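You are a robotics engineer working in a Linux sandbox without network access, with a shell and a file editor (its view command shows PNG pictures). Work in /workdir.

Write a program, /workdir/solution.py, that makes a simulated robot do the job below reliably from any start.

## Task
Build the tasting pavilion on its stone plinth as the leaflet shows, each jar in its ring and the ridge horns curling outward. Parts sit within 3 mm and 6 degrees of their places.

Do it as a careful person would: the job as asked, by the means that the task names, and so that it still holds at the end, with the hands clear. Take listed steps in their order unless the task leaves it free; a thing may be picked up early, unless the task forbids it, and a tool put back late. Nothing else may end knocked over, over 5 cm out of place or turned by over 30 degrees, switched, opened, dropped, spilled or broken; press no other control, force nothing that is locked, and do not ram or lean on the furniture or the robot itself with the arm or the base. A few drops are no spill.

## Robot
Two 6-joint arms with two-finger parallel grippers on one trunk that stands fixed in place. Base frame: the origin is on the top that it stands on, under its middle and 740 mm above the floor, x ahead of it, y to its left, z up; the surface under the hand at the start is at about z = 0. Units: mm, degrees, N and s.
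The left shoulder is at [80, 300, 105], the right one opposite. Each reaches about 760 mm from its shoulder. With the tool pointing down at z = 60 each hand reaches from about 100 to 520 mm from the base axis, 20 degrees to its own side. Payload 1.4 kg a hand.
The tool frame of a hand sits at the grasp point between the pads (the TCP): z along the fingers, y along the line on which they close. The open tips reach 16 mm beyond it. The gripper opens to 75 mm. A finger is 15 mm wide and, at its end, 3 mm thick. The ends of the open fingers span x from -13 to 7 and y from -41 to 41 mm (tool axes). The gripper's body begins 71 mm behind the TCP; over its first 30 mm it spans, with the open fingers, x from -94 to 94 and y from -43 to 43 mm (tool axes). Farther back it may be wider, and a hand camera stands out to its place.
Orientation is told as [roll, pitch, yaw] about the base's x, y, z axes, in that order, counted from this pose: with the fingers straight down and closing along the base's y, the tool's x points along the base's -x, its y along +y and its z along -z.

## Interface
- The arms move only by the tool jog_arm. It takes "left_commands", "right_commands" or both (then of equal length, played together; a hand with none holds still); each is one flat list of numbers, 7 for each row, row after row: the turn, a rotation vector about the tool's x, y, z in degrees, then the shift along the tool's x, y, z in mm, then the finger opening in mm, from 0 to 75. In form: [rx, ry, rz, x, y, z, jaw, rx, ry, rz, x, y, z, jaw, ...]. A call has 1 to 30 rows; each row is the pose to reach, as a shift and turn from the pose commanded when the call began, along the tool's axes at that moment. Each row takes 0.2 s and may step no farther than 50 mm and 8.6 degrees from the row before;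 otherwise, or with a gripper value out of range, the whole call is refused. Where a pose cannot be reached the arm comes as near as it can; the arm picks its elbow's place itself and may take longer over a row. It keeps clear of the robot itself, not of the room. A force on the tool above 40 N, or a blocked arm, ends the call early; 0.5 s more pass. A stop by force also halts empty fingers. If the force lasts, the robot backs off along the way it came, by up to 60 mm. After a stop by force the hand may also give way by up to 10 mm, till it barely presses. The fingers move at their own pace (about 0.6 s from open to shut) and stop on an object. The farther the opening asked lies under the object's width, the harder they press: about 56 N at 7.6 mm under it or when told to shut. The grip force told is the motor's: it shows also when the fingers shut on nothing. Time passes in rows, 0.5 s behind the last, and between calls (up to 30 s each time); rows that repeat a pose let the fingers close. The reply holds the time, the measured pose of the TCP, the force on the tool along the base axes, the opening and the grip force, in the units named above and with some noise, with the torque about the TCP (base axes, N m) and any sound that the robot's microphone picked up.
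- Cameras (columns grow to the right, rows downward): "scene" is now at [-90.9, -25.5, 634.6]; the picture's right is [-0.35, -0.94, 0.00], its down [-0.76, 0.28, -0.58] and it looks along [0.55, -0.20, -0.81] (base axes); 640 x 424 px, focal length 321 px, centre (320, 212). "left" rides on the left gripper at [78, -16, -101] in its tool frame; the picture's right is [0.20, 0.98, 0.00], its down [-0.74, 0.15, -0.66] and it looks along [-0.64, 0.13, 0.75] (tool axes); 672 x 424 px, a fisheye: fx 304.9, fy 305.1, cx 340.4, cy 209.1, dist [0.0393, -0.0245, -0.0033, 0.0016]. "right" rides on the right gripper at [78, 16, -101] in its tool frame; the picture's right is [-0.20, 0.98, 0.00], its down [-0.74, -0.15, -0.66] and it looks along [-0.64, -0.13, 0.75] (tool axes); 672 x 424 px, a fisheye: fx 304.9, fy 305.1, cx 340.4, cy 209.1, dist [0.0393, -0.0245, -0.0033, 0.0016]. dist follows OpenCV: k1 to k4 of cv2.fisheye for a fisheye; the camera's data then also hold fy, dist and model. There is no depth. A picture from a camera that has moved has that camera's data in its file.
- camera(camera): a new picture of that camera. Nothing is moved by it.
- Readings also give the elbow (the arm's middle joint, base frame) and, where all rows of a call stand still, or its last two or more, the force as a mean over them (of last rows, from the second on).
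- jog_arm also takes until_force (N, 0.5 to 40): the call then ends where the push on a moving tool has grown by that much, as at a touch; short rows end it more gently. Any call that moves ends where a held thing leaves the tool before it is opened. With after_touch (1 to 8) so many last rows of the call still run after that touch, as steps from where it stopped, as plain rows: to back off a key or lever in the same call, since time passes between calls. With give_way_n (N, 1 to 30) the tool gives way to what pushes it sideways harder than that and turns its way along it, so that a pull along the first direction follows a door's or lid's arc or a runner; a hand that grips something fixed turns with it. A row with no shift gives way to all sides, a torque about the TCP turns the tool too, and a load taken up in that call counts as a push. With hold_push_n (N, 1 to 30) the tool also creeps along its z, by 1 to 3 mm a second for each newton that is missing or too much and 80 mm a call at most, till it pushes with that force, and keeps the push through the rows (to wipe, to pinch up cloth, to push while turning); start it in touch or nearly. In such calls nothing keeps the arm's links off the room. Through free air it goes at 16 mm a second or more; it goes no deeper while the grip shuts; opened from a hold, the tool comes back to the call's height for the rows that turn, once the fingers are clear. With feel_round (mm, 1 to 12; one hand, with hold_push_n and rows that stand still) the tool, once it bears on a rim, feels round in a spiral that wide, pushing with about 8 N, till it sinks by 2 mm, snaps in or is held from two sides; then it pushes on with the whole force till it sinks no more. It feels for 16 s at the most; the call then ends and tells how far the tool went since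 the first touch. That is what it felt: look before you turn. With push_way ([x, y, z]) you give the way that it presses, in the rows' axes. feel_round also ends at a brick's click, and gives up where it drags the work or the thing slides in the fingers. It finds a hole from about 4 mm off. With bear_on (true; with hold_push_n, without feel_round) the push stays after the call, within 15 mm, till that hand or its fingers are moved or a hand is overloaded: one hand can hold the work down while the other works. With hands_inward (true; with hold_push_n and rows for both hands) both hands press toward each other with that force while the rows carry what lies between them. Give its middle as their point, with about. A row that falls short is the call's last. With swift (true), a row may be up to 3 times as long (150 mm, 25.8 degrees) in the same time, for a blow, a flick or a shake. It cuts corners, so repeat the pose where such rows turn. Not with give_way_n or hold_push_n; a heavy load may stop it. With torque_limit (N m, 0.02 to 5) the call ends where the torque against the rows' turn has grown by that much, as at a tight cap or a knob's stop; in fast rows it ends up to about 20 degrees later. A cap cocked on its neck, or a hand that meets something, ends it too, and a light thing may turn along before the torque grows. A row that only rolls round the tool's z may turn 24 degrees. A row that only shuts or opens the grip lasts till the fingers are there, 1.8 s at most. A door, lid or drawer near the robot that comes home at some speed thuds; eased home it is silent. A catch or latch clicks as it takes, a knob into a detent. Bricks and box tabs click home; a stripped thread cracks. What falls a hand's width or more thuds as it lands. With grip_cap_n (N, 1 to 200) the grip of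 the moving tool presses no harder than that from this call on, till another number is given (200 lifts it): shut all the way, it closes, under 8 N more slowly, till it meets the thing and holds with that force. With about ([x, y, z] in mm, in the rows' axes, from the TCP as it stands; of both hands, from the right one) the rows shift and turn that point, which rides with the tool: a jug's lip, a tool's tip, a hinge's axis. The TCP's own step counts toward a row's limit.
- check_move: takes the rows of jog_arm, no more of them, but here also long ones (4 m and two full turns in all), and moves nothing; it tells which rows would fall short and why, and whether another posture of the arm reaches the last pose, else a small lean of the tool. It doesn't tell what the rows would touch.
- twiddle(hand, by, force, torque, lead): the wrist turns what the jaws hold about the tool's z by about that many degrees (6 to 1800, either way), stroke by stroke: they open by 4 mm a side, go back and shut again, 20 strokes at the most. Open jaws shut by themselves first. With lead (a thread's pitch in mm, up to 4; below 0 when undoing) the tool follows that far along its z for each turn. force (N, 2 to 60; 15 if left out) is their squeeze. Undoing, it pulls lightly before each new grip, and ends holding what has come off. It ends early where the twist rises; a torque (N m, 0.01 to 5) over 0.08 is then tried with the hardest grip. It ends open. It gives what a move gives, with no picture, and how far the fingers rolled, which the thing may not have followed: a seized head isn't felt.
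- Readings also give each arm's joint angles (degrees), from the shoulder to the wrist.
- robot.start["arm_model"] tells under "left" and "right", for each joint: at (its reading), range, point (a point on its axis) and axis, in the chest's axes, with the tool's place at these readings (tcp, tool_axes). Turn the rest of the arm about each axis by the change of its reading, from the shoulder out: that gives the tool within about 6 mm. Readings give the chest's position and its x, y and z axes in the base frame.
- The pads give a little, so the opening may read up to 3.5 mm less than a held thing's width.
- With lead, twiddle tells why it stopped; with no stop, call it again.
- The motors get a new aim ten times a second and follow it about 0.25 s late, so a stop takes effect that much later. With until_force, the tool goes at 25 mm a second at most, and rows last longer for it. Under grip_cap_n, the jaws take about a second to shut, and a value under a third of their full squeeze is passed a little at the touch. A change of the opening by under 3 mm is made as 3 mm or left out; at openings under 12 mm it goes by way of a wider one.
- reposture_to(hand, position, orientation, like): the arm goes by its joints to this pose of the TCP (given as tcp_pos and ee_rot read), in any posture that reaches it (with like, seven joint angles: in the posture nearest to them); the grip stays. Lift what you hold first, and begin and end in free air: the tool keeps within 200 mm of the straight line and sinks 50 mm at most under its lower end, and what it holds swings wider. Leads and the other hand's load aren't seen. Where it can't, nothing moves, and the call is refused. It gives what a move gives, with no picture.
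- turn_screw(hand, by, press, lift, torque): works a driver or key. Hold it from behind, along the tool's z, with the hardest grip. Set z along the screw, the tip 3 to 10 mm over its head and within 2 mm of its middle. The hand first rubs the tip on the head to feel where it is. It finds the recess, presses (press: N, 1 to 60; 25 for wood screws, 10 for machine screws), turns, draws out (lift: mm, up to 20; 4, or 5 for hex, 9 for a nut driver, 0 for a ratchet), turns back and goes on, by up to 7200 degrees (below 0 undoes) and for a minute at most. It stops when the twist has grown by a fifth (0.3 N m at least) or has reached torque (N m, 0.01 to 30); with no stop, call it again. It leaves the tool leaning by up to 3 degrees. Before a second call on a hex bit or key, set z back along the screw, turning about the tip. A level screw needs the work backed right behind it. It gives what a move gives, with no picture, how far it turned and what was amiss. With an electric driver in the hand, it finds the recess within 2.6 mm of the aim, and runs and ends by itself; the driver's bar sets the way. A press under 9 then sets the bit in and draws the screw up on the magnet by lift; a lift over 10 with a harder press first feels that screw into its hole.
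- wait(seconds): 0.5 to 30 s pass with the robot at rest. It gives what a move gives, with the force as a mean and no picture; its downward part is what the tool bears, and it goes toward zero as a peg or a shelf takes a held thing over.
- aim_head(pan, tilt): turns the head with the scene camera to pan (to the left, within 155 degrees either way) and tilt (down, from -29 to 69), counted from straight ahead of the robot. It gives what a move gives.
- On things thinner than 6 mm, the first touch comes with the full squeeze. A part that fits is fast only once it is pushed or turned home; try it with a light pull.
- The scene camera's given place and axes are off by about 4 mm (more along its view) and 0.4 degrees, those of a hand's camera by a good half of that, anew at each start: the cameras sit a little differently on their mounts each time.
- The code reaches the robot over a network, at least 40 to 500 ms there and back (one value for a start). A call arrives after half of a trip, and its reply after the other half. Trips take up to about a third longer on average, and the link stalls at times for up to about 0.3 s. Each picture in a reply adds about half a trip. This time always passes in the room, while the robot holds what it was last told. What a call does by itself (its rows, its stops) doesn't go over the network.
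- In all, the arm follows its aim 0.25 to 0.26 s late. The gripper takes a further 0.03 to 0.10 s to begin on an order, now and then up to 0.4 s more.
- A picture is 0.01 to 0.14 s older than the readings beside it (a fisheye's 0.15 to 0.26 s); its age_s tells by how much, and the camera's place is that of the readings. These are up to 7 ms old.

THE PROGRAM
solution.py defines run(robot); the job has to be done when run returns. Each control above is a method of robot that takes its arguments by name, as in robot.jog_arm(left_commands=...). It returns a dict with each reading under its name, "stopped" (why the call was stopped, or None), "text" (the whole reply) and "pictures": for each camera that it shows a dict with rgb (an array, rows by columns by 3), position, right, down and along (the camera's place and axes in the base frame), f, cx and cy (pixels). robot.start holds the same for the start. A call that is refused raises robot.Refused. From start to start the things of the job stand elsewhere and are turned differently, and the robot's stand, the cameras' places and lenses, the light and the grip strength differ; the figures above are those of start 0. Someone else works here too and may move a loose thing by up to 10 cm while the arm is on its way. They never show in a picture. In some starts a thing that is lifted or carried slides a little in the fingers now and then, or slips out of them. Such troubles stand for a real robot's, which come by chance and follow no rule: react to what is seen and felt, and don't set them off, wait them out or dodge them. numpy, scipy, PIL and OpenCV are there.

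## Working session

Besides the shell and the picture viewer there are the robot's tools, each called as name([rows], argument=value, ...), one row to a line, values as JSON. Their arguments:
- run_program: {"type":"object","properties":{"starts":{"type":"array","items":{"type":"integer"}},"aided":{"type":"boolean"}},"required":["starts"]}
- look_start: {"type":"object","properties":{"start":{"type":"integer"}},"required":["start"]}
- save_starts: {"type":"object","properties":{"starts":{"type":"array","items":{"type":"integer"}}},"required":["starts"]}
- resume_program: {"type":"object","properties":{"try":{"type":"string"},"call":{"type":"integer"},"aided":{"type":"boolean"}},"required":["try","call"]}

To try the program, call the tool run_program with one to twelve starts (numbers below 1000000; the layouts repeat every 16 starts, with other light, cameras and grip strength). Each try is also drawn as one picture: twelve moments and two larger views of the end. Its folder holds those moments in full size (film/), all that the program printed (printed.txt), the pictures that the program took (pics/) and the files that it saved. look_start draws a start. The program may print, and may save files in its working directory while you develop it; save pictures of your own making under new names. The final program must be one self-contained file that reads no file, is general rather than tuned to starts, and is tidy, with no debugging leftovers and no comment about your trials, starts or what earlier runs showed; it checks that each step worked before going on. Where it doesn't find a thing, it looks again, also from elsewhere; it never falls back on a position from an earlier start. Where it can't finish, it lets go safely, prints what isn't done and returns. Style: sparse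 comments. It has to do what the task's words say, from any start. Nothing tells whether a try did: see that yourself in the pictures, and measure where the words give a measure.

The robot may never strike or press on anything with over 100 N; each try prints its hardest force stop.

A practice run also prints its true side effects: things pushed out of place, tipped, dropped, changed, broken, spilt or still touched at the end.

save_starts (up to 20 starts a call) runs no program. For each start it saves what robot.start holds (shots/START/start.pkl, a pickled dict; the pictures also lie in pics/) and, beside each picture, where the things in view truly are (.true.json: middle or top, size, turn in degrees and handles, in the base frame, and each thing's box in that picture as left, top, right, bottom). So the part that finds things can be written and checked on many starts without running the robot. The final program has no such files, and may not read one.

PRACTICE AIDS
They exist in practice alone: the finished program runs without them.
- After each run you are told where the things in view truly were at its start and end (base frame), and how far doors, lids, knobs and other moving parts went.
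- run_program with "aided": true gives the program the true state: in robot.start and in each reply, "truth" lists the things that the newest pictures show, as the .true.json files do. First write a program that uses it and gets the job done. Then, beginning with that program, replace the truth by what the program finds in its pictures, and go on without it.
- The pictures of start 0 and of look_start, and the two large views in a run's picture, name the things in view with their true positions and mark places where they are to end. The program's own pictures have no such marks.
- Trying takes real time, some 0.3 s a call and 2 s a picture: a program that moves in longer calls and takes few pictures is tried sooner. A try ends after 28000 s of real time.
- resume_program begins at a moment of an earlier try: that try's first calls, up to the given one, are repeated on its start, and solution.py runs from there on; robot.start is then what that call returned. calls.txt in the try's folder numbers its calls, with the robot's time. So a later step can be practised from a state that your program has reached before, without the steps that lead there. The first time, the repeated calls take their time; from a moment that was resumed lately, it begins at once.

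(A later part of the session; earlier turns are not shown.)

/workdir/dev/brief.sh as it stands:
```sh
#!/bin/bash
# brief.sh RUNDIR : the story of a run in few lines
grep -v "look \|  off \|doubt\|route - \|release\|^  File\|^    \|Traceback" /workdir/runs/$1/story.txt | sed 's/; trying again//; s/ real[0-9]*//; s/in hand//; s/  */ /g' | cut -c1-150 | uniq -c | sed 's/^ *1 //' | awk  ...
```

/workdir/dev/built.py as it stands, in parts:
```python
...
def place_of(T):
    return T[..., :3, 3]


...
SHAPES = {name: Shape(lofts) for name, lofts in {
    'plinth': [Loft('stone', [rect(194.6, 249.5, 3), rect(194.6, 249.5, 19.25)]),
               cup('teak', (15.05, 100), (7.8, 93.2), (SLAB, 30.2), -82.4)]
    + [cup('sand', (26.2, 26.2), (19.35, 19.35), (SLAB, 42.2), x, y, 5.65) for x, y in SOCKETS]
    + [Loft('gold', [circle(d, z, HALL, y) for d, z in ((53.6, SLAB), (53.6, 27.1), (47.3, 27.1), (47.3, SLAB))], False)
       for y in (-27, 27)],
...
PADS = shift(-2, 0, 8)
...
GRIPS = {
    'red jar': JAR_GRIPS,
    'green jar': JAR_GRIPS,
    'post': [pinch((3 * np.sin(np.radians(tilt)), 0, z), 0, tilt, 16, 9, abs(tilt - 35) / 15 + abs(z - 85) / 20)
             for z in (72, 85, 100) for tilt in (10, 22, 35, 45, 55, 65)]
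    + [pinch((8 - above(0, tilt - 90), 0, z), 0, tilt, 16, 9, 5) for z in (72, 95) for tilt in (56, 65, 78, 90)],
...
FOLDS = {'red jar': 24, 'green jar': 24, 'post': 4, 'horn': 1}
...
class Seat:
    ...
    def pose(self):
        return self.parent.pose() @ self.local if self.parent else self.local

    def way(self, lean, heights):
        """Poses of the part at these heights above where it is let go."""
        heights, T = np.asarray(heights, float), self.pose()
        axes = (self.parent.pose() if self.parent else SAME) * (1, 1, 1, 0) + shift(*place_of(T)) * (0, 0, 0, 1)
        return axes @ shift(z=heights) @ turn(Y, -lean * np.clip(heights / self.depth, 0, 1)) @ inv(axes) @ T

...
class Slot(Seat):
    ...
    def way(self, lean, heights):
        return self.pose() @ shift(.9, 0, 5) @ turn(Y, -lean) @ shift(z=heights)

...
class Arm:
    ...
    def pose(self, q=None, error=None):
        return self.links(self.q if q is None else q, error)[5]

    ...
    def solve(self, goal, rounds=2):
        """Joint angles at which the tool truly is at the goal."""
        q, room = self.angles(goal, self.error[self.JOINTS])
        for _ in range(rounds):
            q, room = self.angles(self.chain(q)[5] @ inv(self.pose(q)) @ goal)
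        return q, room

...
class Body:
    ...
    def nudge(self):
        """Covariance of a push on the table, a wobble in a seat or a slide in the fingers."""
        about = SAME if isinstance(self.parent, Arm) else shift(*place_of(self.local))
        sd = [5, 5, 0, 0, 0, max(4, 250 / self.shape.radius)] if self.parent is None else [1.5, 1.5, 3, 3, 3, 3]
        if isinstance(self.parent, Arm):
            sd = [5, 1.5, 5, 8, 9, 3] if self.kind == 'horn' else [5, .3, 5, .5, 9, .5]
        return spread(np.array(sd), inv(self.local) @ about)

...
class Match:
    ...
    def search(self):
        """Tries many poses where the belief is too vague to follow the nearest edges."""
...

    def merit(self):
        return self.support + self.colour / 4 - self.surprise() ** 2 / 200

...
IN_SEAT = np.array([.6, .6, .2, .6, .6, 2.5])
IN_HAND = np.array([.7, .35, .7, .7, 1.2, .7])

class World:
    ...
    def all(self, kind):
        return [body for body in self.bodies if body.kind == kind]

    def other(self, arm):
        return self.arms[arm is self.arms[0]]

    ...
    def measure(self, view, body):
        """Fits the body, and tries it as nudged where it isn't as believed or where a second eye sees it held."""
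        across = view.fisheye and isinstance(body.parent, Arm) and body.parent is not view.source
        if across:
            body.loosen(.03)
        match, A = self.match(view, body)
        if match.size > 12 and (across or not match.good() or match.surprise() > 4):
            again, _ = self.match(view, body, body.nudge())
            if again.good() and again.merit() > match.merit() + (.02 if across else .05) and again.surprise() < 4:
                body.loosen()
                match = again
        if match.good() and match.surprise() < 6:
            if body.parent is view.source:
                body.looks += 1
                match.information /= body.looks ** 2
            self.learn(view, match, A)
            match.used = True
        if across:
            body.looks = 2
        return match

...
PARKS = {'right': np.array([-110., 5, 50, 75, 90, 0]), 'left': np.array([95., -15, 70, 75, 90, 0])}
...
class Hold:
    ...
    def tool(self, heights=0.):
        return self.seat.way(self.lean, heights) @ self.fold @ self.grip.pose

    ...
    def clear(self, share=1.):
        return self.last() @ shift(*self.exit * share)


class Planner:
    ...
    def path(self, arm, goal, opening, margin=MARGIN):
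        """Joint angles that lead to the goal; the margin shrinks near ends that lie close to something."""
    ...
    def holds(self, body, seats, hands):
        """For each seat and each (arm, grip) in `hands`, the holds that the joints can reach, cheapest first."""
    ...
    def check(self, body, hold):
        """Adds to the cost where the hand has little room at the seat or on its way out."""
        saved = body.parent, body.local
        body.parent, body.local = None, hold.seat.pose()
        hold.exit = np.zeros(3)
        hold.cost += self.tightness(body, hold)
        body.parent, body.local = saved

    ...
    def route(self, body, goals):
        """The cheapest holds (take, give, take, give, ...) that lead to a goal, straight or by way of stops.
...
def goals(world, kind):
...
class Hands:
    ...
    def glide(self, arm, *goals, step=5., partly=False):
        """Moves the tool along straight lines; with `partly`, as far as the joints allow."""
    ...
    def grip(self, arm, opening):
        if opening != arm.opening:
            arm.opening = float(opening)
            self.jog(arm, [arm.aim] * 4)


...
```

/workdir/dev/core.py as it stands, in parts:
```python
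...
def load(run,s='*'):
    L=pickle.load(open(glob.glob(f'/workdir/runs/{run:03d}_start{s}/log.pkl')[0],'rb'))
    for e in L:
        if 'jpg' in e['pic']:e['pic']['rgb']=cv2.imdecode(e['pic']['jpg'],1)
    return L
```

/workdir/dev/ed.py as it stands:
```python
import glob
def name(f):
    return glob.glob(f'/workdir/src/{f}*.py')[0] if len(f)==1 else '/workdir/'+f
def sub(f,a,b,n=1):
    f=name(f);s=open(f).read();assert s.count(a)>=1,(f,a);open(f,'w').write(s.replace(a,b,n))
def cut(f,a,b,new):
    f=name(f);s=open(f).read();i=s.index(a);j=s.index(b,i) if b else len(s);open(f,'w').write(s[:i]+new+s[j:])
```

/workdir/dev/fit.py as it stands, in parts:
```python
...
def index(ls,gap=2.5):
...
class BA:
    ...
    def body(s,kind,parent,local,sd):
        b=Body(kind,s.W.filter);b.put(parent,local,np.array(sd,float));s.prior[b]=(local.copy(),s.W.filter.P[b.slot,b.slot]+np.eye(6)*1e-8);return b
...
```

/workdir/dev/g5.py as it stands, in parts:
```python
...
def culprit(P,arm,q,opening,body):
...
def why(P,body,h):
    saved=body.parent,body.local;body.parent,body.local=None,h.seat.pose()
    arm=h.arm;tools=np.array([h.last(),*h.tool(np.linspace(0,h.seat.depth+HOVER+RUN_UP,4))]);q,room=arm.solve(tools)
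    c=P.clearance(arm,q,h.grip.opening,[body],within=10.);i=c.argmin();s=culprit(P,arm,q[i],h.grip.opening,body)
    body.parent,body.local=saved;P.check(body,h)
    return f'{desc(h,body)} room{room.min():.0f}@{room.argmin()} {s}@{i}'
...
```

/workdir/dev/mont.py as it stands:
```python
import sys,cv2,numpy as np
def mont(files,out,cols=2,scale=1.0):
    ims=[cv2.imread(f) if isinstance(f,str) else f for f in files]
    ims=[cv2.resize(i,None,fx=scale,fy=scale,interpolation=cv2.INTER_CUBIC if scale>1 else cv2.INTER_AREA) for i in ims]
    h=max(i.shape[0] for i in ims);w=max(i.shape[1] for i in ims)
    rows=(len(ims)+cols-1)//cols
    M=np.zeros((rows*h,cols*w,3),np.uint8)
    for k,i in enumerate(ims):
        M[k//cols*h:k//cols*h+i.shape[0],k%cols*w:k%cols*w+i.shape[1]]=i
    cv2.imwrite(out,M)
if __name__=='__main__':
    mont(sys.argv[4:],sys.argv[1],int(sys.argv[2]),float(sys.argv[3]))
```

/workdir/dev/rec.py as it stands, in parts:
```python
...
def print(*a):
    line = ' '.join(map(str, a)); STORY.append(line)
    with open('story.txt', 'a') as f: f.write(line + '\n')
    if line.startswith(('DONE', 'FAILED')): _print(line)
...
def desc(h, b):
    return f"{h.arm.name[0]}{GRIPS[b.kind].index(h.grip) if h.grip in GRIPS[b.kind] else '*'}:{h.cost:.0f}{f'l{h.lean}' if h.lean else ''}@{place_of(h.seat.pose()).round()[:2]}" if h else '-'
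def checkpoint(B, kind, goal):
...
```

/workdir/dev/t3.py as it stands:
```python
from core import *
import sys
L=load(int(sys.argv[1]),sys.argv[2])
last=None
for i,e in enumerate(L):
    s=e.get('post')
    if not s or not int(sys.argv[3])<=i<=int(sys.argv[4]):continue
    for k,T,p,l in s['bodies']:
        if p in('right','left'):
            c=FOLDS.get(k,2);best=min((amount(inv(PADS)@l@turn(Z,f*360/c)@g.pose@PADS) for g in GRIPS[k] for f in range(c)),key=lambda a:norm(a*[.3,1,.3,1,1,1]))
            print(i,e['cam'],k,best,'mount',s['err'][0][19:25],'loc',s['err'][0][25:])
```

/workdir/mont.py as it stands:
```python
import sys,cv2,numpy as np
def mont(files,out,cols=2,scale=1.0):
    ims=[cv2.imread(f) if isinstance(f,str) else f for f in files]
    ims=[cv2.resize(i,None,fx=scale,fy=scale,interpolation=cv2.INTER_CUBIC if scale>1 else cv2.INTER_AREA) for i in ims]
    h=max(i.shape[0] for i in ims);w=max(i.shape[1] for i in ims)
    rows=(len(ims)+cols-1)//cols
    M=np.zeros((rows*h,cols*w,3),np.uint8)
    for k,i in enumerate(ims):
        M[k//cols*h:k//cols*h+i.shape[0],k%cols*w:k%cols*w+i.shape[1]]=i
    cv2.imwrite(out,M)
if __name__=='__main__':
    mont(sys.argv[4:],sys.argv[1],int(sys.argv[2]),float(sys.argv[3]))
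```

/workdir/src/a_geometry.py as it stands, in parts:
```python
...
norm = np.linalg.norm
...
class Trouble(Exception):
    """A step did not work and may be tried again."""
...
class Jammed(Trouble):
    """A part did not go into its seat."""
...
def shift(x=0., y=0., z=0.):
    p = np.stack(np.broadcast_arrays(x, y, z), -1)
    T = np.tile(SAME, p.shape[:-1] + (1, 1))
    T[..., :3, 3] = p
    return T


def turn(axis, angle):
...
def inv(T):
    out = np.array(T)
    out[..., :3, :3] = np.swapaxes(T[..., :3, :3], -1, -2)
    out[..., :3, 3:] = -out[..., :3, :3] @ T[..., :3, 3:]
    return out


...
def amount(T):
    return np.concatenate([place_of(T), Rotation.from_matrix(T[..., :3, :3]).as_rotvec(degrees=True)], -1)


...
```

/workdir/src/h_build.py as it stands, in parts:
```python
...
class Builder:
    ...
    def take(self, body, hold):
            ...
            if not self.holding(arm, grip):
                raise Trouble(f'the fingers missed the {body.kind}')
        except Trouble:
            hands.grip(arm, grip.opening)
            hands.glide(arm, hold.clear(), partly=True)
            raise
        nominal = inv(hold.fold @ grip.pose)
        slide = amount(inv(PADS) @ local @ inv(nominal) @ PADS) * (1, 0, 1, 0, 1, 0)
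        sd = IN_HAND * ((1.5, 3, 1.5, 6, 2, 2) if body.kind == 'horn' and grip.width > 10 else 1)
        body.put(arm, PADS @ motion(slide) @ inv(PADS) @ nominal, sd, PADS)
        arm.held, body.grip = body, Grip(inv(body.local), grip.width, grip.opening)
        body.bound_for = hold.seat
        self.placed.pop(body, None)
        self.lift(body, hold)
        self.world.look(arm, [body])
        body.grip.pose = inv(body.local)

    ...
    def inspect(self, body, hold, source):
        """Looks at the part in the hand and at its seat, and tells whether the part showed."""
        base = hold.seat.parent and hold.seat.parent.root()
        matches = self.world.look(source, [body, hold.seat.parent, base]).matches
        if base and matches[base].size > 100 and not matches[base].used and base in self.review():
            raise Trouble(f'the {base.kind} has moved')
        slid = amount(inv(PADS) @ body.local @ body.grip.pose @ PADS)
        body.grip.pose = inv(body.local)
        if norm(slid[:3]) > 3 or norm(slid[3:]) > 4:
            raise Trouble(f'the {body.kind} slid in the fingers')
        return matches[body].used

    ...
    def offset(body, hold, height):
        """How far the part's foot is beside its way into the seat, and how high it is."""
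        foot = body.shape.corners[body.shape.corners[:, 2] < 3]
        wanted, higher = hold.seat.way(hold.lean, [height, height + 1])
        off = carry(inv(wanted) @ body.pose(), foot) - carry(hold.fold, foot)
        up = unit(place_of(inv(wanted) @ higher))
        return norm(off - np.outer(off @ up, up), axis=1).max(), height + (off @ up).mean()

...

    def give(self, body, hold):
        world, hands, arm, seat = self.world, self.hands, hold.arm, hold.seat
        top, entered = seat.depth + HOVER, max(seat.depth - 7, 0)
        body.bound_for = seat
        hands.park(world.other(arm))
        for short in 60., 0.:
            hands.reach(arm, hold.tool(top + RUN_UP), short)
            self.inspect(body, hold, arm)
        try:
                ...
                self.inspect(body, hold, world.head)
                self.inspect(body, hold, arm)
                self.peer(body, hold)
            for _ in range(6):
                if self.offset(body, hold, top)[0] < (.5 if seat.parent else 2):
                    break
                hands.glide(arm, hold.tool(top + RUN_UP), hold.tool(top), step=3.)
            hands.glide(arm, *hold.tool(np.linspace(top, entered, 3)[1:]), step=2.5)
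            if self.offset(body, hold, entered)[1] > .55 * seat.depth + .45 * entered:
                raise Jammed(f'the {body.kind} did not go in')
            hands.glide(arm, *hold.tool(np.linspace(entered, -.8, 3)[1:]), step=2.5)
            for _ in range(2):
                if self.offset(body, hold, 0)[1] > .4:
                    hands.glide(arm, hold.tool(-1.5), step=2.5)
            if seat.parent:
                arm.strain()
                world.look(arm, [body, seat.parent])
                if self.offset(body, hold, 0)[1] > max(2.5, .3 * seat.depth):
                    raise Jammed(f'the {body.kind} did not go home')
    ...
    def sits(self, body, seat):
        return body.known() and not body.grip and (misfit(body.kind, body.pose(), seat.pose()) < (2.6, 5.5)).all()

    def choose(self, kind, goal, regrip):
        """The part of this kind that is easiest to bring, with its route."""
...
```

run_program(starts=[1,15,18,19,20,27])

```text
start 1: the program ran to its end; ended at 1866 s after 916 calls; force stops 0; side effects: none; picture: runs/016_start1/film.png
truly, at the start (base frame, mm): teak post middle [183.0, 133.0, 79.0], turned -67.0 degrees; teak post middle [207.0, 78.0, 79.0], turned -67.0 degrees; teak post middle [230.0, 22.0, 79.0], turned -67.0 degrees; teak post middle [253.0, -33.0, 79.0], turned -67.0 degrees; jam tasting jar middle [456.0, -680.0, 32.0], turned -173.0 degrees; choco tasting jar middle [662.0, -479.0, 32.0], turned -90.0 degrees; long beam middle [383.0, -9.0, 6.0], turned 75.0 degrees; long beam middle [511.0, -271.0, 6.0], turned -68.0 degrees; short beam middle [510.0, 73.0, 6.0], turned -68.0 degrees; short beam middle [416.0, 211.0, 6.0], turned -118.0 degrees; wide roof middle [193.0, -551.0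, 31.0], turned -78.0 degrees; steep roof middle [444.0, -501.0, 37.0], turned -116.0 degrees; ridge horn middle [192.0, -16.0, 27.0], turned -67.0 degrees; ridge horn middle [213.0, -66.0, 27.0], turned -67.0 degrees; tasting sign middle [146.0, 85.0, 35.0], turned -67.0 degrees; stone plinth middle [307.0, -250.0, 21.0], turned -90.0 degrees
truly, at the end (base frame, mm): teak post middle [272.0, -180.0, 89.0], turned -178.0 degrees; teak post middle [272.0, -320.0, 89.0], turned -179.0 degrees; jam tasting jar middle [320.0, -222.0, 52.0], turned -114.0 degrees; choco tasting jar middle [320.0, -277.0, 52.0], turned -72.0 degrees; wide roof middle [320.0, -250.0, 168.0], turned -90.0 degrees; steep roof middle [320.0, -249.0, 224.0], turned -90.0 degrees; ridge horn middle [342.0, -9.0, 4.0], turned -131.0 degrees; ridge horn middle [320.0, -220.0, 266.0], turned 89.0 degrees; tasting sign middle [146.0, 85.0, 35.0], turned -67.0 degrees; stone plinth middle [308.0, -250.0, 21.0], turned -90.0 degrees; parts holder middle [195.0, 40.0, 15.0], turned -67.0 degrees
FAILED <run_path>.Lost: the horn would not go into its place

start 15: the program ran to its end; ended at 932 s after 506 calls; force stops 0; side effects: none; picture: runs/016_start15/film.png
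truly, at the start (base frame, mm): teak post middle [356.0, 232.0, 79.0], turned -98.0 degrees; teak post middle [347.0, 172.0, 79.0], turned -98.0 degrees; teak post middle [339.0, 113.0, 79.0], turned -98.0 degrees; teak post middle [330.0, 54.0, 79.0], turned -98.0 degrees; jam tasting jar middle [498.0, -353.0, 32.0], turned 26.0 degrees; choco tasting jar middle [486.0, -547.0, 32.0], turned 5.0 degrees; long beam middle [110.0, 59.0, 6.0], turned 92.0 degrees; long beam middle [507.0, 255.0, 6.0], turned 81.0 degrees; short beam middle [431.0, 19.0, 6.0], turned -71.0 degrees; short beam middle [520.0, -52.0, 6.0], turned -110.0 degrees; wide roof middle [244.0, -476.0, 31.0], turned -164.0 degrees; steep roof middle [517.0, -209.0, 37.0], turned -179.0 degrees; ridge horn middle [286.0, 100.0, 27.0], turned -98.0 degrees; ridge horn middle [278.0, 46.0, 27.0], turned -98.0 degrees; tasting sign middle [299.0, 210.0, 35.0], turned -98.0 degrees; stone plinth middle [307.0, -200.0, 21.0], turned -90.0 degrees
truly, at the end (base frame, mm): teak post middle [272.0, -130.0, 89.0], turned 180.0 degrees; teak post middle [272.0, -270.0, 89.0], turned -179.0 degrees; teak post middle [368.0, -130.0, 89.0], turned -179.0 degrees; teak post middle [368.0, -270.0, 89.0], turned -178.0 degrees; jam tasting jar middle [319.0, -172.0, 52.0], turned 55.0 degrees; choco tasting jar middle [321.0, -227.0, 52.0], turned 49.0 degrees; long beam middle [369.0, -200.0, 141.0], turned 90.0 degrees; long beam middle [272.0, -200.0, 141.0], turned -90.0 degrees; short beam middle [320.0, -129.0, 153.0], turned -180.0 degrees; wide roof middle [320.0, -200.0, 168.0], turned -90.0 degrees; steep roof middle [517.0, -209.0, 37.0], turned -179.0 degrees; ridge horn middle [286.0, 100.0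, 27.0], turned -98.0 degrees; ridge horn middle [278.0, 46.0, 27.0], turned -98.0 degrees; tasting sign middle [299.0, 210.0, 35.0], turned -98.0 degrees; stone plinth middle [308.0, -200.0, 21.0], turned -90.0 degrees
FAILED <run_path>.Lost: the steep roof would not go into its place

start 18: the program ran to its end; ended at 2013 s after 982 calls; force stops 0; side effects: joglo horn2 is still touched; picture: runs/016_start18/film.png
truly, at the start (base frame, mm): teak post middle [271.0, 175.0, 79.0], turned -89.0 degrees; teak post middle [272.0, 115.0, 79.0], turned -89.0 degrees; teak post middle [273.0, 55.0, 79.0], turned -89.0 degrees; teak post middle [274.0, -5.0, 79.0], turned -89.0 degrees; jam tasting jar middle [570.0, -485.0, 32.0], turned -7.0 degrees; choco tasting jar middle [471.0, -301.0, 32.0], turned -52.0 degrees; long beam middle [346.0, 78.0, 6.0], turned -73.0 degrees; long beam middle [416.0, 82.0, 6.0], turned -89.0 degrees; short beam middle [161.0, -87.0, 6.0], turned -82.0 degrees; short beam middle [358.0, 282.0, 6.0], turned 142.0 degrees; wide roof middle [389.0, -554.0, 31.0], turned 178.0 degrees; steep roof middle [620.0, -349.0, 37.0], turned -52.0 degrees; ridge horn middle [223.0, 34.0, 27.0], turned -89.0 degrees; ridge horn middle [224.0, -21.0, 27.0], turned -89.0 degrees; tasting sign middle [219.0, 144.0, 35.0], turned -89.0 degrees; stone plinth middle [307.0, -200.0, 21.0], turned -90.0 degrees
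truly, at the end (base frame, mm): teak post middle [272.0, -130.0, 89.0], turned 179.0 degrees; teak post middle [272.0, -270.0, 89.0], turned -180.0 degrees; teak post middle [368.0, -130.0, 89.0], turned -179.0 degrees; teak post middle [368.0, -270.0, 89.0], turned -178.0 degrees; jam tasting jar middle [319.0, -172.0, 52.0], turned 33.0 degrees; choco tasting jar middle [320.0, -227.0, 52.0], turned -37.0 degrees; long beam middle [369.0, -199.0, 141.0], turned -90.0 degrees; long beam middle [272.0, -200.0, 141.0], turned -90.0 degrees; short beam middle [320.0, -270.0, 153.0], turned -180.0 degrees; short beam middle [320.0, -130.0, 153.0], turned 0.0 degrees; wide roof middle [321.0, -199.0, 168.0], turned -90.0 degrees; steep roof middle [321.0, -198.0, 224.0], turned -90.0 degrees; ridge horn middle [135.0, -48.0, 4.0], turned -57.0 degrees; ridge horn middle [227.0, 43.0, 48.0], turned 1.0 degrees; tasting sign middle [217.0, 146.0, 35.0], turned -90.0 degrees; parts holder middle [245.0, 86.0, 15.0], turned -90.0 degrees
FAILED <run_path>.Lost: the horn would not go into its place

start 19: the program ran to its end; ended at 1401 s after 698 calls; force stops 0; side effects: none; picture: runs/016_start19/film.png
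truly, at the start (base frame, mm): teak post middle [178.0, 86.0, 79.0], turned -72.0 degrees; teak post middle [197.0, 29.0, 79.0], turned -72.0 degrees; teak post middle [215.0, -28.0, 79.0], turned -72.0 degrees; teak post middle [233.0, -85.0, 79.0], turned -72.0 degrees; jam tasting jar middle [413.0, -427.0, 32.0], turned 136.0 degrees; choco tasting jar middle [539.0, -323.0, 32.0], turned -171.0 degrees; long beam middle [172.0, 191.0, 6.0], turned -154.0 degrees; long beam middle [339.0, 35.0, 6.0], turned -92.0 degrees; short beam middle [380.0, -54.0, 6.0], turned 88.0 degrees; short beam middle [455.0, -297.0, 6.0], turned -78.0 degrees; wide roof middle [225.0, -656.0, 31.0], turned 137.0 degrees; steep roof middle [463.0, -597.0, 37.0], turned 52.0 degrees; ridge horn middle [174.0, -63.0, 27.0], turned -72.0 degrees; ridge horn middle [190.0, -115.0, 27.0], turned -72.0 degrees; tasting sign middle [137.0, 41.0, 35.0], turned -72.0 degrees; stone plinth middle [257.0, -300.0, 21.0], turned -90.0 degrees
truly, at the end (base frame, mm): teak post middle [222.0, -370.0, 89.0], turned -179.0 degrees; teak post middle [222.0, -230.0, 89.0], turned -90.0 degrees; teak post middle [318.0, -230.0, 89.0], turned -89.0 degrees; jam tasting jar middle [270.0, -272.0, 52.0], turned 132.0 degrees; choco tasting jar middle [271.0, -327.0, 52.0], turned -154.0 degrees; long beam middle [222.0, -299.0, 141.0], turned 90.0 degrees; long beam middle [319.0, -300.0, 141.0], turned 90.0 degrees; wide roof middle [271.0, -299.0, 168.0], turned -90.0 degrees; steep roof middle [271.0, -300.0, 224.0], turned 90.0 degrees; ridge horn middle [306.0, -15.0, 4.0], turned -135.0 degrees; ridge horn middle [271.0, -270.0, 266.0], turned 90.0 degrees; tasting sign middle [136.0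, 41.0, 35.0], turned -72.0 degrees; stone plinth middle [258.0, -300.0, 21.0], turned -90.0 degrees; parts holder middle [181.0, -7.0, 15.0], turned -72.0 degrees
FAILED <run_path>.Lost: the horn would not go into its place

start 20: the program ran to its end; ended at 2354 s after 1191 calls; force stops 0; side effects: none; picture: runs/016_start20/film.png
truly, at the start (base frame, mm): teak post middle [265.0, 108.0, 79.0], turned -92.0 degrees; teak post middle [263.0, 48.0, 79.0], turned -92.0 degrees; teak post middle [261.0, -12.0, 79.0], turned -92.0 degrees; teak post middle [260.0, -72.0, 79.0], turned -92.0 degrees; jam tasting jar middle [539.0, -675.0, 32.0], turned -168.0 degrees; choco tasting jar middle [547.0, -493.0, 32.0], turned 117.0 degrees; long beam middle [391.0, 15.0, 6.0], turned 72.0 degrees; long beam middle [221.0, 251.0, 6.0], turned -163.0 degrees; short beam middle [455.0, 35.0, 6.0], turned -89.0 degrees; short beam middle [511.0, 88.0, 6.0], turned -90.0 degrees; wide roof middle [324.0, -594.0, 31.0], turned -61.0 degrees; steep roof middle [501.0, -251.0, 37.0], turned -159.0 degrees; ridge horn middle [211.0, -31.0, 27.0], turned -92.0 degrees; ridge horn middle [209.0, -86.0, 27.0], turned -92.0 degrees; tasting sign middle [211.0, 80.0, 35.0], turned -92.0 degrees; stone plinth middle [307.0, -250.0, 21.0], turned -90.0 degrees
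truly, at the end (base frame, mm): teak post middle [272.0, -180.0, 89.0], turned -180.0 degrees; teak post middle [272.0, -320.0, 89.0], turned 180.0 degrees; teak post middle [368.0, -180.0, 89.0], turned -178.0 degrees; jam tasting jar middle [321.0, -222.0, 52.0], turned -106.0 degrees; choco tasting jar middle [320.0, -277.0, 52.0], turned 146.0 degrees; long beam middle [368.0, -250.0, 141.0], turned 90.0 degrees; long beam middle [272.0, -249.0, 141.0], turned -90.0 degrees; short beam middle [320.0, -320.0, 153.0], turned 180.0 degrees; short beam middle [320.0, -180.0, 153.0], turned -180.0 degrees; wide roof middle [321.0, -251.0, 168.0], turned -90.0 degrees; steep roof middle [321.0, -250.0, 224.0], turned -90.0 degrees; ridge horn middle [321.0, -221.0, 266.0], turned 92.0 degrees; ridge horn middle [321.0, -280.0, 266.0], turned -90.0 degrees; tasting sign middle [226.0, -250.0, 45.0], turned -90.0 degrees
DONE 1191 2354.0 2572.729507446289

start 27: the program ran to its end; ended at 2609 s after 1182 calls; force stops 0; side effects: joglo horn2 is still touched; picture: runs/016_start27/film.png
truly, at the start (base frame, mm): teak post middle [255.0, 172.0, 79.0], turned -91.0 degrees; teak post middle [253.0, 112.0, 79.0], turned -91.0 degrees; teak post middle [252.0, 52.0, 79.0], turned -91.0 degrees; teak post middle [250.0, -8.0, 79.0], turned -91.0 degrees; jam tasting jar middle [318.0, -431.0, 32.0], turned -128.0 degrees; choco tasting jar middle [468.0, -570.0, 32.0], turned 58.0 degrees; long beam middle [304.0, 39.0, 6.0], turned -91.0 degrees; long beam middle [103.0, -100.0, 6.0], turned 106.0 degrees; short beam middle [350.0, 154.0, 6.0], turned -87.0 degrees; short beam middle [498.0, -264.0, 6.0], turned -158.0 degrees; wide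 roof middle [144.0, -545.0, 31.0], turned -12.0 degrees; steep roof middle [445.0, -381.0, 37.0], turned -118.0 degrees; ridge horn middle [201.0, 33.0, 27.0], turned -91.0 degrees; ridge horn middle [200.0, -22.0, 27.0], turned -91.0 degrees; tasting sign middle [201.0, 143.0, 35.0], turned -91.0 degrees; leaflet middle [485.0, 132.0, 133.0], turned -92.0 degrees
truly, at the end (base frame, mm): teak post middle [222.0, -320.0, 89.0], turned -180.0 degrees; teak post middle [222.0, -180.0, 89.0], turned 180.0 degrees; jam tasting jar middle [270.0, -224.0, 52.0], turned -94.0 degrees; choco tasting jar middle [271.0, -277.0, 52.0], turned 132.0 degrees; wide roof middle [271.0, -250.0, 168.0], turned 90.0 degrees; steep roof middle [271.0, -249.0, 224.0], turned 91.0 degrees; ridge horn middle [271.0, -279.0, 266.0], turned -88.0 degrees; ridge horn middle [255.0, -165.0, 290.0], turned 90.0 degrees; tasting sign middle [196.0, 139.0, 35.0], turned -93.0 degrees; stone plinth middle [258.0, -250.0, 21.0], turned -90.0 degrees; parts holder middle [221.0, 77.0, 15.0], turned -92.0 degrees; leaflet middle [485.0, 132.0, 133.0], turned -92.0 degrees
FAILED <run_path>.Lost: the horn would not go into its place
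```

```bash
cd /workdir; cat > dev/short.sh <<'E'
#!/bin/bash
# short.sh RUNDIR : only the steps that had trouble
/workdir/dev/brief.sh $1 | sed 's/ route[^|]*|//g; s/ took[^|]*|/ T/g; s/ put |/ P/g; s/the [a-z]* [a-z]* did/did/g; s/the [a-z]* did/did/g; s/\[[^]]*\]//g; s/  */ /g' | grep -v "^== [a-z ]* n[0-9]* t[0-9]* |\( T P\)*$" | cut -c1-${2:-330} | grep .
E
chmod +x dev/short.sh; for s in 1 15 18 19 20 27; do echo "--- $s"; dev/short.sh 016_start$s; done
```

```text
--- 1
== green jar n79 t186 | T 2 did not go in | P
== post n157 t344 | T 4 did not go in |the post slid in the fingers | P Tdid not go in |the post slid in the fingers | NOTE 346 jog_arm None ["right hand out of reach, approached as far as the arm can: row 1 (row 1: the arm can't take that pose from this posture; shor |the arm fell short |
== post n350 t746 | T 2 did not go in | P
== post n453 t952 | Tdid not go in | P
== long beam n510 t1066 | T 4 the long beam slid in the fingers | P T P
== short beam n621 t1274 |no free path |no free path |no free path |no free path | T P T P
== horn n886 t1836 | 30 no way to bring the horn |FAILED <run_path>.Lost: the horn would not go into its place |
--- 15
== green jar n82 t178 | Tthe green jar slid in the fingers | P
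== long beam n305 t585 | Tdid not go in | P
== steep roof n476 t911 | 30 no way to bring the steep roof |FAILED <run_path>.Lost: the steep roof would not go into its place |
--- 18
== post n106 t221 | T 3 did not go in |the post slid in the fingers |did not go in | P T P
== post n314 t614 | T 2 did not go in | P
== steep roof n595 t1169 | Tthe steep roof slid in the fingers | P
== horn n637 t1246 | T P T Pno free path |no free path |no free path |no free path |no free path | T P T 2 the horn slid in the fingers | Pno free path | Tdid not go in | P T P Tdid not go in | P T P T 3 the horn slid in the fingers |FAILED <run_path>.Lost: the horn would not go into its place |
--- 19
== post n151 t331 | Tdid not go in |did not go home | P
== post n268 t566 | Tdid not go in | P
== short beam n409 t854 |no free path |no free path | T P
== horn n551 t1134 | T P T P T P Tthe horn slid in the fingers | P
== horn n668 t1362 | 30 no way to bring the horn |FAILED <run_path>.Lost: the horn would not go into its place |
--- 20
== post n107 t224 | Tthe post slid in the fingers | 3 did not go in | P Tthe arm fell short | 2 the post slid in the fingers | 2 did not go in | P Tdid not go in | P
== post n348 t705 | T 3 did not go in |the post slid in the fingers | P Tdid not go in | 2 the post slid in the fingers | P
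== post n507 t1010 | Tdid not go in | P
== long beam n624 t1236 |no free path |the long beam is not where it was | find long beam | T P
== short beam n669 t1344 |no free path |no free path | T P
== short beam n707 t1434 |the short beam is not where it was | find short beam | Tdid not go in | P T P
== steep roof n814 t1634 | T 2 the steep roof slid in the fingers | P
== horn n863 t1724 | T 4 the horn slid in the fingers | P T P T P
== horn n1008 t2000 | T 9 the horn slid in the fingers | P T P
== sign n1151 t2273 | T PDONE 1191 2354.0 2572.729507446289 |
--- 27
== post n123 t293 | Tdid not go home |the post slid in the fingers |did not go home | 5 the post slid in the fingers | 2 did not go in | P T P
== post n314 t697 | T 2 did not go in | P
== long beam n479 t1039 | Tthe long beam slid in the fingers | Pthe long beam is not where it was |
== horn n699 t1498 | T Pno free path | T 2 the horn slid in the fingers | P
== horn n796 t1732 | T P T 2 the horn slid in the fingers | 2 did not go in | P T P Tdid not go in |the horn slid in the fingers |out of reach | P T 4 the horn slid in the fingers | P T P T 2 the horn slid in the fingers | P Tthe horn slid in the fingers |out of reach |FAILED <run_path>.Lost: the horn would not go into its place
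```

```bash
cd /workdir && cat > dev/part.sh <<'E'
#!/bin/bash
# part.sh RUNDIR nCALL LINES
grep -A$3 "^==.* n$2 " /workdir/runs/$1/story.txt | grep -v "scene $" | cut -c1-130 | sed 's/[a-z]\{3,4\} \?!([^)]*)$/!/; s/  */ /g; s/off h//; s/side //; s/look \([0-9]*\) n[0-9]* \(.\)[a-z]*/L\1\2/; s/; trying again//; s/0\././g' | tr '\n' '|'; echo
E
chmod +x dev/part.sh; dev/part.sh 016_start18 106 52; cd dev; python t3.py 16 18 46 60 | cut -c1-60
```

```text
== post n106 t221 real202| route r8:1@[273. -3.] r8:0@[ 368. -267.]| L45r rack(383,.66,.98,.4) post(118,.65,.94,.7)| L46r rack(384,.65,.98,1.5) post(142,.66,.94,.4)| L47r rack(409,.67,.99,1.1) post(154,.66,.93,.8) !| .0: 17.09 up -.78| .0: 18.45 up 27.78| L48r post(135,.59,.92,1.8)| took post 15.2 in hand [-.72 -.09 -.05 .64 -.58 .14]| route - r*:0@[ 368. -267.]| L49r plin!(6,.79,1.00,2.2) post(135,.69,.90,1.8)| L50r plin(162,.75,.98,2.1) post(134,.66,.90,2.3)| L51s plin(384,.79,.90,.2) post(23,.78,.87,.8)| L52r plin(163,.75,.92,1.4) post(134,.66,.93,1.5)| L53l plin(488,.68,.88,1.1) post(73,.67,.93,.8)| 26.0: 1.56 up 29.74| 26.0: 2.15 up 24.46| 26.0: .41 up 25.47| 15.0: .87 up 19.64| .0: .87 up 19.64| .0: 1.65 up 3.24|the post did not go in| route - r*:2@[ 368. -267.]| L54r plin(150,.76,1.00,.9) post(134,.65,.92,1.6)| L55r plin(183,.76,.95,1.0) post(135,.67,.91,.8)| L56s plin(386,.79,.91,.1) post(24,.78,.89,.7)| L57r plin(183,.76,.87,1.0) post(135,.66,.90,.7)| L58l plin(471,.69,.91,.9) post(73,.70,.93,1.7)| 26.0: 1.13 up 3.53| 26.0: 1.08 up 24.11| 26.0: .76 up 25.36| 26.0: .41 up 27.83| 15.0: .40 up 19.91| .0: .40 up 19.91| .0: .96 up 27.59| .0: .38 up 41.30|the post did not go in| route - r*:4@[ 368. -267.]| L59r plin(170,.77,.85,.8) post(135,.68,.93,1.1)| L60r plin(186,.76,.95,2.6) post(135,.66,.89,.8)| L61s plin(386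,.79,.91,.1) post(24,.77,.86,2.1)| L62r plin(188,.76,.89,2.4) post(135,.66,.93,.5)| L63l plin(484,.68,.94,1.0) post(73,.72,.93,1.6)| 26.0: 1.61 up 31.50| 26.0: 1.06 up 24.65| 26.0: 1.17 up 25.43| 26.0: 1.05 up 27.19| 26.0: .65 up 26.46| 26.0: 1.89 up 24.23| 15.0: .26 up 19.75| .0: .26 up 19.75| .0: .22 up 28.87|
48 right post [-0.72 -0.09 -0.05  0.64 -0.58  0.14] mount [ 
49 right post [-0.56 -0.12 -0.15  1.02 -0.6   0.69] mount [ 
50 right post [-0.28 -0.09 -0.44  1.46 -0.92  1.28] mount [ 
51 scene post [-0.42 -0.11 -0.3   1.46 -0.82  1.31] mount [ 
52 right post [-0.17 -0.07 -0.55  1.71 -1.04  1.64] mount [ 
53 left post [ 0.1  -0.07 -0.37  1.69  0.12  1.57] mount [ 0
54 right post [ 0.7   0.04 -1.5   1.73 -1.65  1.95] mount [ 
55 right post [ 0.92  0.09 -1.71  1.81 -1.84  2.05] mount [ 
56 scene post [ 0.61  0.06 -1.41  1.81 -1.64  2.09] mount [ 
57 right post [ 0.71  0.09 -1.51  1.87 -1.73  2.17] mount [ 
58 left post [-0.35  0.04 -0.92  1.81  0.06  2.06] mount [ 0
59 right post [ 1.09  0.13 -1.84  1.79 -1.69  2.14] mount [ 
60 right post [ 1.27  0.17 -2.06  1.82 -1.94  2.17] mount [ 
```

```bash
cd /workdir/dev && cat > ck.py <<'E'
from core import *
import built,io
def ckpt(run,s,n):
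    class U(pickle.Unpickler):
        def persistent_load(s,p):return SHAPES[p[1]] if p[0]=='s' else getattr(built,p[1])
    B,kind=U(open(f'/workdir/runs/{run:03d}_start{s}/ck_{n}.pkl','rb')).load()
    return B,B.world,B.plan
def desc(h,b):
    return f"{h.arm.name[0]}{GRIPS[b.kind].index(h.grip) if h.grip in GRIPS[b.kind] else '*'}:{h.cost:.0f}{f'l{h.lean}' if h.lean else ''}@{place_of(h.seat.pose()).round()[:2]}" if h else '-'
E
cat > k1.py <<'E'
from ck import *
import g5
g5.desc=desc
for run,s,n in (16,1,886),(16,19,668):
    B,W,P=ckpt(run,s,n);b=[b for b in W.all('horn') if b not in B.placed][0]
    print(b.pose().round(2),[a.q for a in W.arms])
    g=goals(W,'horn')[1]
    for name,seat in ('here',b.seat()),('goal',g):
        H=P.holds(b,[seat],[(a,g) for a in W.arms for g in GRIPS['horn']])
        print(' ',name,'; '.join(g5.why(P,b,h) for hs in H.values() for h in hs[:1])[:900])
E
python k1.py; ./part.sh 016_start1 `grep "== horn" ../runs/016_start1/story.txt | head -1 | sed 's/.* n\([0-9]*\) .*/\1/'` 32 | sed 's/ [a-z]\{4\}!([^)]*)//g'
```

```text
[[  0.     0.64  -0.77 360.43]
 [ -0.     0.77   0.64 -14.8 ]
 [  1.    -0.     0.     4.03]
 [  0.     0.     0.     1.  ]] [array([-110.86,    5.72,   48.2 ,   76.08,   89.65,   -0.04]), array([-84.14,  34.7 ,  45.07,  50.88,  20.56, -80.05])]
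  here 
  goal r9:6@[ 323. -272.] room7@4 -0.4(self)@1; r10:5@[ 323. -272.] room17@4 4.6(handF-steeproof)@0; r11:5@[ 323. -272.] room26@4 4.6(handF-steeproof)@0; r12:5@[ 323. -272.] room27@0 -0.2(self)@0; r13:5@[ 323. -272.] room30@0 -9.2(self)@0; r20:8@[ 323. -272.] room28@0 -14.9(self)@0; r21:7@[ 323. -272.] room23@0 -11.5(self)@0; r22:6@[ 323. -272.] room18@0 0.2(self)@3; r23:5@[ 323. -272.] room11@0 4.8(handF-steeproof)@0
[[  0.     0.7   -0.72 319.23]
 [ -0.     0.72   0.7  -14.41]
 [  1.    -0.     0.     4.02]
 [  0.     0.     0.     1.  ]] [array([ 54.26, -61.88, 132.45,  21.67, 143.21, -36.63]), array([ 93.26, -15.12,  70.71,  74.61,  89.35,  -1.06])]
  here r24:inf@[319. -14.] room5@4 -6.9(handF-rack)@0; r25:inf@[319. -14.] room3@4 -0.8(handF-rack)@0; r26:inf@[319. -14.] room0@4 1.9(hand-table)@0
  goal r12:7@[ 267. -315.] room8@4 4.6(handF-steeproof)@0; r13:6@[ 267. -315.] room8@0 4.6(handF-steeproof)@0; r20:10@[ 267. -315.] room7@0 4.6(handF-steeproof)@0; r21:10@[ 267. -315.] room6@0 4.7(handF-steeproof)@0; r22:10@[ 267. -315.] room6@0 4.7(handF-steeproof)@0; r23:inf@[ 267. -315.] room7@0 4.9(handF-steeproof)@0
== horn n806 t1681 real1746| route l5:-0@[192. -11.] l5:5l45@[ 145. -216.] r27:3@[ 145. -216.] r27:4@[ 323. -225.]| L275l rack(381,.70,1.00,.6) horn(47,.75,.74,1.4)| L276l rack(537,.69,.97,1.3) horn(50,.68,.89,1.3)| L277l rack(561,.69,.99,2.4) horn(51,.67,.85,1.7)| .0: .20 up -1.10| .0: .61 up 17.52| L278l horn(39,.61,.55,2.8)| took horn 7.2 in hand [-1.8 -.03 -1.16 -.75 -1.36 .18]| route - l*:6l45@[353. -12.] r27:4@[353. -12.] r27:4@[ 323. -225.]| L279l horn(41,.67,.70,1.2)| L280l horn(41,.66,.53,1.0)| 16.0: 1.23 up 25.38| 5.0: 1.58 up 6.16| .0: .59 up -1.47| .0: .59 up -1.47| .0: .59 up -1.47| release [ .59 -1.47] [.5, .0, -.1]| L281l horn(57,.75,.50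,1.9)| put horn [-. 4.52 -7.45 19.49 . . ]| route l6:1@[213. -61.] l6:2@[192. -11.] l1:1@[192. -11.] l1:1@[213. -62.] r17:5@[213. -62.] r17:6@[ 323. -225.]| L283l rack(564,.70,.97,2.4) horn(38,.72,.80,.6)| L284l rack(456,.70,.99,2.2) horn(49,.76,.82,.9)| L285l rack(491,.69,.99,1.0) horn(51,.72,.77,1.3)| .0: .52 up -.00| .0: .62 up 16.36| .0: .31 up 29.77| L286l horn(39,.74,.69,1.7)| took horn 6.8 in hand [-.01 -.03 .29 -.94 -.61 -.28]| route - l*:6l45@[315. 72.] r27:4@[315. 72.] r27:4@[ 324. -225.]| L287l horn(39,.66,.52,1.1)|
```

```bash
cd /workdir/dev && cat > t3.py <<'E'
from core import *
L=load(int(sys.argv[1]),sys.argv[2])
story={int(l.split()[1]):l for l in open(glob.glob(f'../runs/{int(sys.argv[1]):03d}_start{sys.argv[2]}/story.txt')[0]) if l.startswith('    look')}
import re
for i,e in enumerate(L):
    s=e.get('post')
    if not s or not int(sys.argv[3])<=i<=int(sys.argv[4]) or e['cam']=='scene':continue
    for k,T,p,l in s['bodies']:
        if p in('right','left'):
            c=FOLDS.get(k,2);best=min(((amount(inv(PADS)@l@turn(Z,f*360/c)@g.pose@PADS),n) for n,g in enumerate(GRIPS[k]) for f in range(c)),key=lambda a:norm(a[0]*[.3,1,.3,1,1,1]))
            m=re.search(k[:4]+r'(!?\([^)]*\))',story[i])
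            print(i,'own' if e['cam']==p else 'PEER',p[0]+str(best[1]),' '.join(f'{v:.1f}' for v in best[0]),m and m[1].replace('0.','.'))
E
grep -A1 "== horn" ../runs/016_start20/story.txt | grep look | cut -c1-20; python t3.py 16 20 352 385 | tr '\n' '|'
```

```text
    look 317 n864 sc
    look 373 n1009 s
352 own r0 -1.1 -0.1 -0.4 0.2 -1.3 -0.2 (23,.60,.90,1.9)|353 own r0 -1.1 -0.2 -0.3 0.3 -1.4 -0.3 (22,.64,.90,.5)|354 own r0 -1.1 -0.2 -0.3 0.1 -1.1 -0.2 (22,.59,.91,1.1)|356 own r0 -1.2 -0.2 -0.2 0.2 -1.4 -0.2 (22,.65,.92,1.0)|357 PEER r0 -2.1 -0.2 -0.6 0.3 -1.7 -0.6 (19,.53,.85,.9)|358 own r0 -1.6 -0.3 0.0 0.3 -1.8 0.0 (16,.66,.94,2.8)|364 own r18 0.8 0.8 -0.3 7.1 0.6 -1.1 (38,.72,.83,2.0)|365 own r18 0.9 1.0 -0.3 6.5 1.1 -2.1 (38,.66,.84,1.8)|366 own r18 0.9 1.0 -0.3 5.7 0.7 -2.7 (37,.76,.82,.7)|368 own r18 0.9 1.0 -0.3 5.9 0.5 -2.6 (38,.76,.82,.6)|369 PEER r18 1.3 1.2 0.0 4.5 2.0 -3.5 (34,.70,.76,1.2)|370 own r18 1.1 1.2 -0.1 4.2 1.8 -3.7 (26,.72,.86,.9)|377 own r11 -1.5 -1.3 0.0 -7.3 1.6 4.3 (56,.61,.68,3.9)|378 own r11 -2.2 -1.7 1.3 -6.1 2.3 5.6 (52,.71,.86,2.9)|379 own r12 -2.1 -2.0 1.5 -4.3 -2.9 7.3 (47,.72,.91,2.6)|381 own r12 -2.0 -2.1 1.5 -3.3 -2.7 8.1 (47,.73,.89,2.0)|382 PEER r11 -1.3 -1.5 2.8 -8.7 1.1 4.9 (22,.69,.86,1.2)|383 own r11 -2.4 -2.2 2.1 -4.6 1.2 7.0 (48,.71,.90,3.7)|384 own r11 -2.5 -2.4 2.0 -2.4 0.7 9.0 (51,.74,.89,2.2)|385 own r11 -2.6 -2.5 2.1 -1.7 1.0 9.8 (51,.71,.88,1.0)|
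```

```bash
cd /workdir && python - <<'E'
import sys;sys.path.insert(0,'dev')
from ed import *
sub('d',"    def merit(self):",'''    def discount(self, share):
        """Counts the picture for only a share of its weight."""
        prior = np.linalg.inv(self.S)
        pull = (prior + self.information) @ self.move
        self.information = share * self.information
        self.move = np.linalg.solve(prior + self.information, share * pull)

    def merit(self):''')
sub('e',"match.information /= body.looks ** 2","match.discount(1 / body.looks ** 2)")
sub('e',"            body.looks = 2\n","            body.looks = 3\n")
sub('e',"IN_HAND = np.array([.7, .35, .7, .7, 1.2, .7])","IN_HAND = np.array([.7, .35, .7, .25, 1.2, .25])")
sub('c',"[5, .3, 5, .5, 9, .5]","[5, .3, 5, .1, 9, .1]")
sub('h',"sd = IN_HAND * ((1.5, 3, 1.5, 6, 2, 2) if body.kind == 'horn' and grip.width > 10 else 1)","sd = (1.2, 1.2, 1.2, 5, 2.5, 3) if body.kind == 'horn' and grip.width > 10 else IN_HAND")
sub('h',"""            raise Trouble(f'the {body.kind} slid in the fingers')
""","""            self.plan.check(body, hold)
            if hold.cost == np.inf:
                raise Trouble(f'the {body.kind} slid in the fingers')
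""")
sub('h',"    def give(self, body, hold):",'''    def wiggle(self, body, hold, height):
        """Presses the part lightly into its seat while circling and twisting it a little."""
        angles = np.arange(1, 17) * np.pi / 4
        twist = min(4., 115 / norm(body.shape.corners[body.shape.corners[:, 2] < 3], axis=1).max())
        part = hold.seat.way(hold.lean, height)
        sway = shift(1.5 * np.cos(angles), 1.5 * np.sin(angles)) @ turn(Z, twist * np.sin(angles / 2))
        self.hands.glide(hold.arm, *part @ sway @ inv(part) @ hold.tool(height), hold.tool(height), step=6.)

    def give(self, body, hold):''')
sub('h',"""            if self.offset(body, hold, entered)[1] > .55 * seat.depth + .45 * entered:
                raise Jammed(f'the {body.kind} did not go in')
""","""            caught = .55 * seat.depth + .45 * entered
            if seat.parent and self.offset(body, hold, entered)[1] > caught:
                self.wiggle(body, hold, entered)
            if self.offset(body, hold, entered)[1] > caught:
                raise Jammed(f'the {body.kind} did not go in')
""")
E
grep -B9 -A2 "NOTE" runs/016_start1/story.txt | grep -v look | cut -c1-330; grep -B7 "fell short" runs/016_start20/story.txt | grep -v look | cut -c1-150; for s in 20 27; do grep -B3 -A3 "not where" runs/016_start$s/story.txt | grep "look\|find" | cut -c1-90|tr -s ' ' | tr '\n' '|'; done
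```

```text
      off h26.0: side 1.38 up 26.69
      off h26.0: side 1.97 up 23.81
      off h15.0: side 0.93 up 18.78
      off h0.0: side 2.26 up 7.25
      off h0.0: side 2.34 up 5.99
      off h0.0: side 1.94 up 4.83
      off h0.0: side 1.94 up 4.83
  release [1.94 4.83] [-8.6, 1.2, 13.5]
   NOTE 346 jog_arm None ["right hand out of reach, approached as far as the arm can: row 1 (row 1: the arm can't take that pose from this posture; short by 0.0 mm and 4.0 degrees)", "right joints allow a turn about the tool's z of: [130.0, -120.0]"]
the arm fell short; trying again
      off h15.0: side 0.88 up 18.21
      off h0.0: side 4.29 up 17.48
      off h0.0: side 22.05 up 11.92
      off h0.0: side 22.84 up 12.17
      off h0.0: side 22.84 up 12.17
      off h0.0: side 22.22 up 12.88
the arm fell short; trying again
 look 228 n631 left long(50,0.74,0.95,0.9)| look 229 n633 left long!(166,0.01,0.00,0.7)| look 230 n634 left | find long beam [183.76 188.19 -0. 0. 0. 106.76]| look 231 n635 scene | look 259 n708 scene | look 260 n712 left shor!(114,0.26,0.65,1.6)| look 261 n713 left | find short beam [503.72 85.22 0.01 -0.01 -0. 0.64]| look 262 n714 scene | look 186 n524 scene | look 187 n529 left plin(350,0.67,0.87,2.7) long!(89,0.31,0.88,3.9)| look 188 n531 left long(63,0.67,0.99,2.7)| look 189 n532 scene |
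```

```bash
cd /workdir/dev && grep -A12 "== short beam n621" ../runs/016_start1/story.txt | grep "route\|free" | cut -c1-100; cat > k2.py <<'E'
from ck import *
import g5
for run,s,n,kind in (16,1,621,'short beam'),(16,19,409,'short beam'),(16,20,669,'short beam'):
    B,W,P=ckpt(run,s,n)
    g=[g for g in goals(W,kind) if not any(B.sits(b,g) for b in B.placed if b.kind==kind)][0]
    b,hs=B.choose(kind,g,False);h=hs[0];arm=h.arm;print(desc(h,b),[a.q.round() for a in W.arms])
    o=W.other(arm)
    try:print('park',len(P.path(o,PARKS[o.name],75.)))
    except Trouble as e:print('park fails',g5.culprit(P,o,o.q,o.jaw,None))
    o.q=PARKS[o.name];q,room=arm.solve(h.clear())
    try:print('reach',len(P.path(arm,q,h.grip.opening)))
    except Trouble as e:print('reach fails',q.round(),room,g5.culprit(P,arm,arm.q,arm.jaw,None),g5.culprit(P,arm,q,h.grip.opening,None))
E
python k2.py
```

```text
  route r13:3@[417. 212.] r13:3@[ 324. -319.]
no free path; trying again
  route r6:3@[417. 212.] r6:3@[ 324. -319.]
no free path; trying again
  route l18:1@[512.  75.] l18:0@[140. -40.] r17:0@[140. -40.] r17:1@[ 324. -319.]
no free path; trying again
  route r13:5@[417. 212.] r13:5@[ 324. -319.]
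no free path; trying again
r13:3@[417. 212.] [array([  1., -14., 109.,  83.,  81., -86.]), array([ 94., -16.,  72.,  74.,  89.,  -0.])]
park 2
reach fails [54. 45. 59. 39. 85. -3.] 31.427032921376657 8.6(handF-longbeam) 24.0(fore-greenjar)
r18:1@[377. -47.] [array([  5., -22., 114.,  88.,  73., -88.]), array([ 95., -15.,  69.,  75.,  90.,  -0.])]
park 2
reach fails [ 32.  22.  90.  57.  72. -56.] 31.19106989810438 7.2(handF-longbeam) 9.7(hand-longbeam)
r19:2@[455.  36.] [array([  0.,  -8., 107.,  86.,  62., -89.]), array([ 95., -15.,  70.,  75.,  90.,   0.])]
park 2
reach fails [ 33.  48.  50.  69.  66. -55.] 18.75978485286879 7.7(handF-longbeam) 24.0(fore-greenjar)
```

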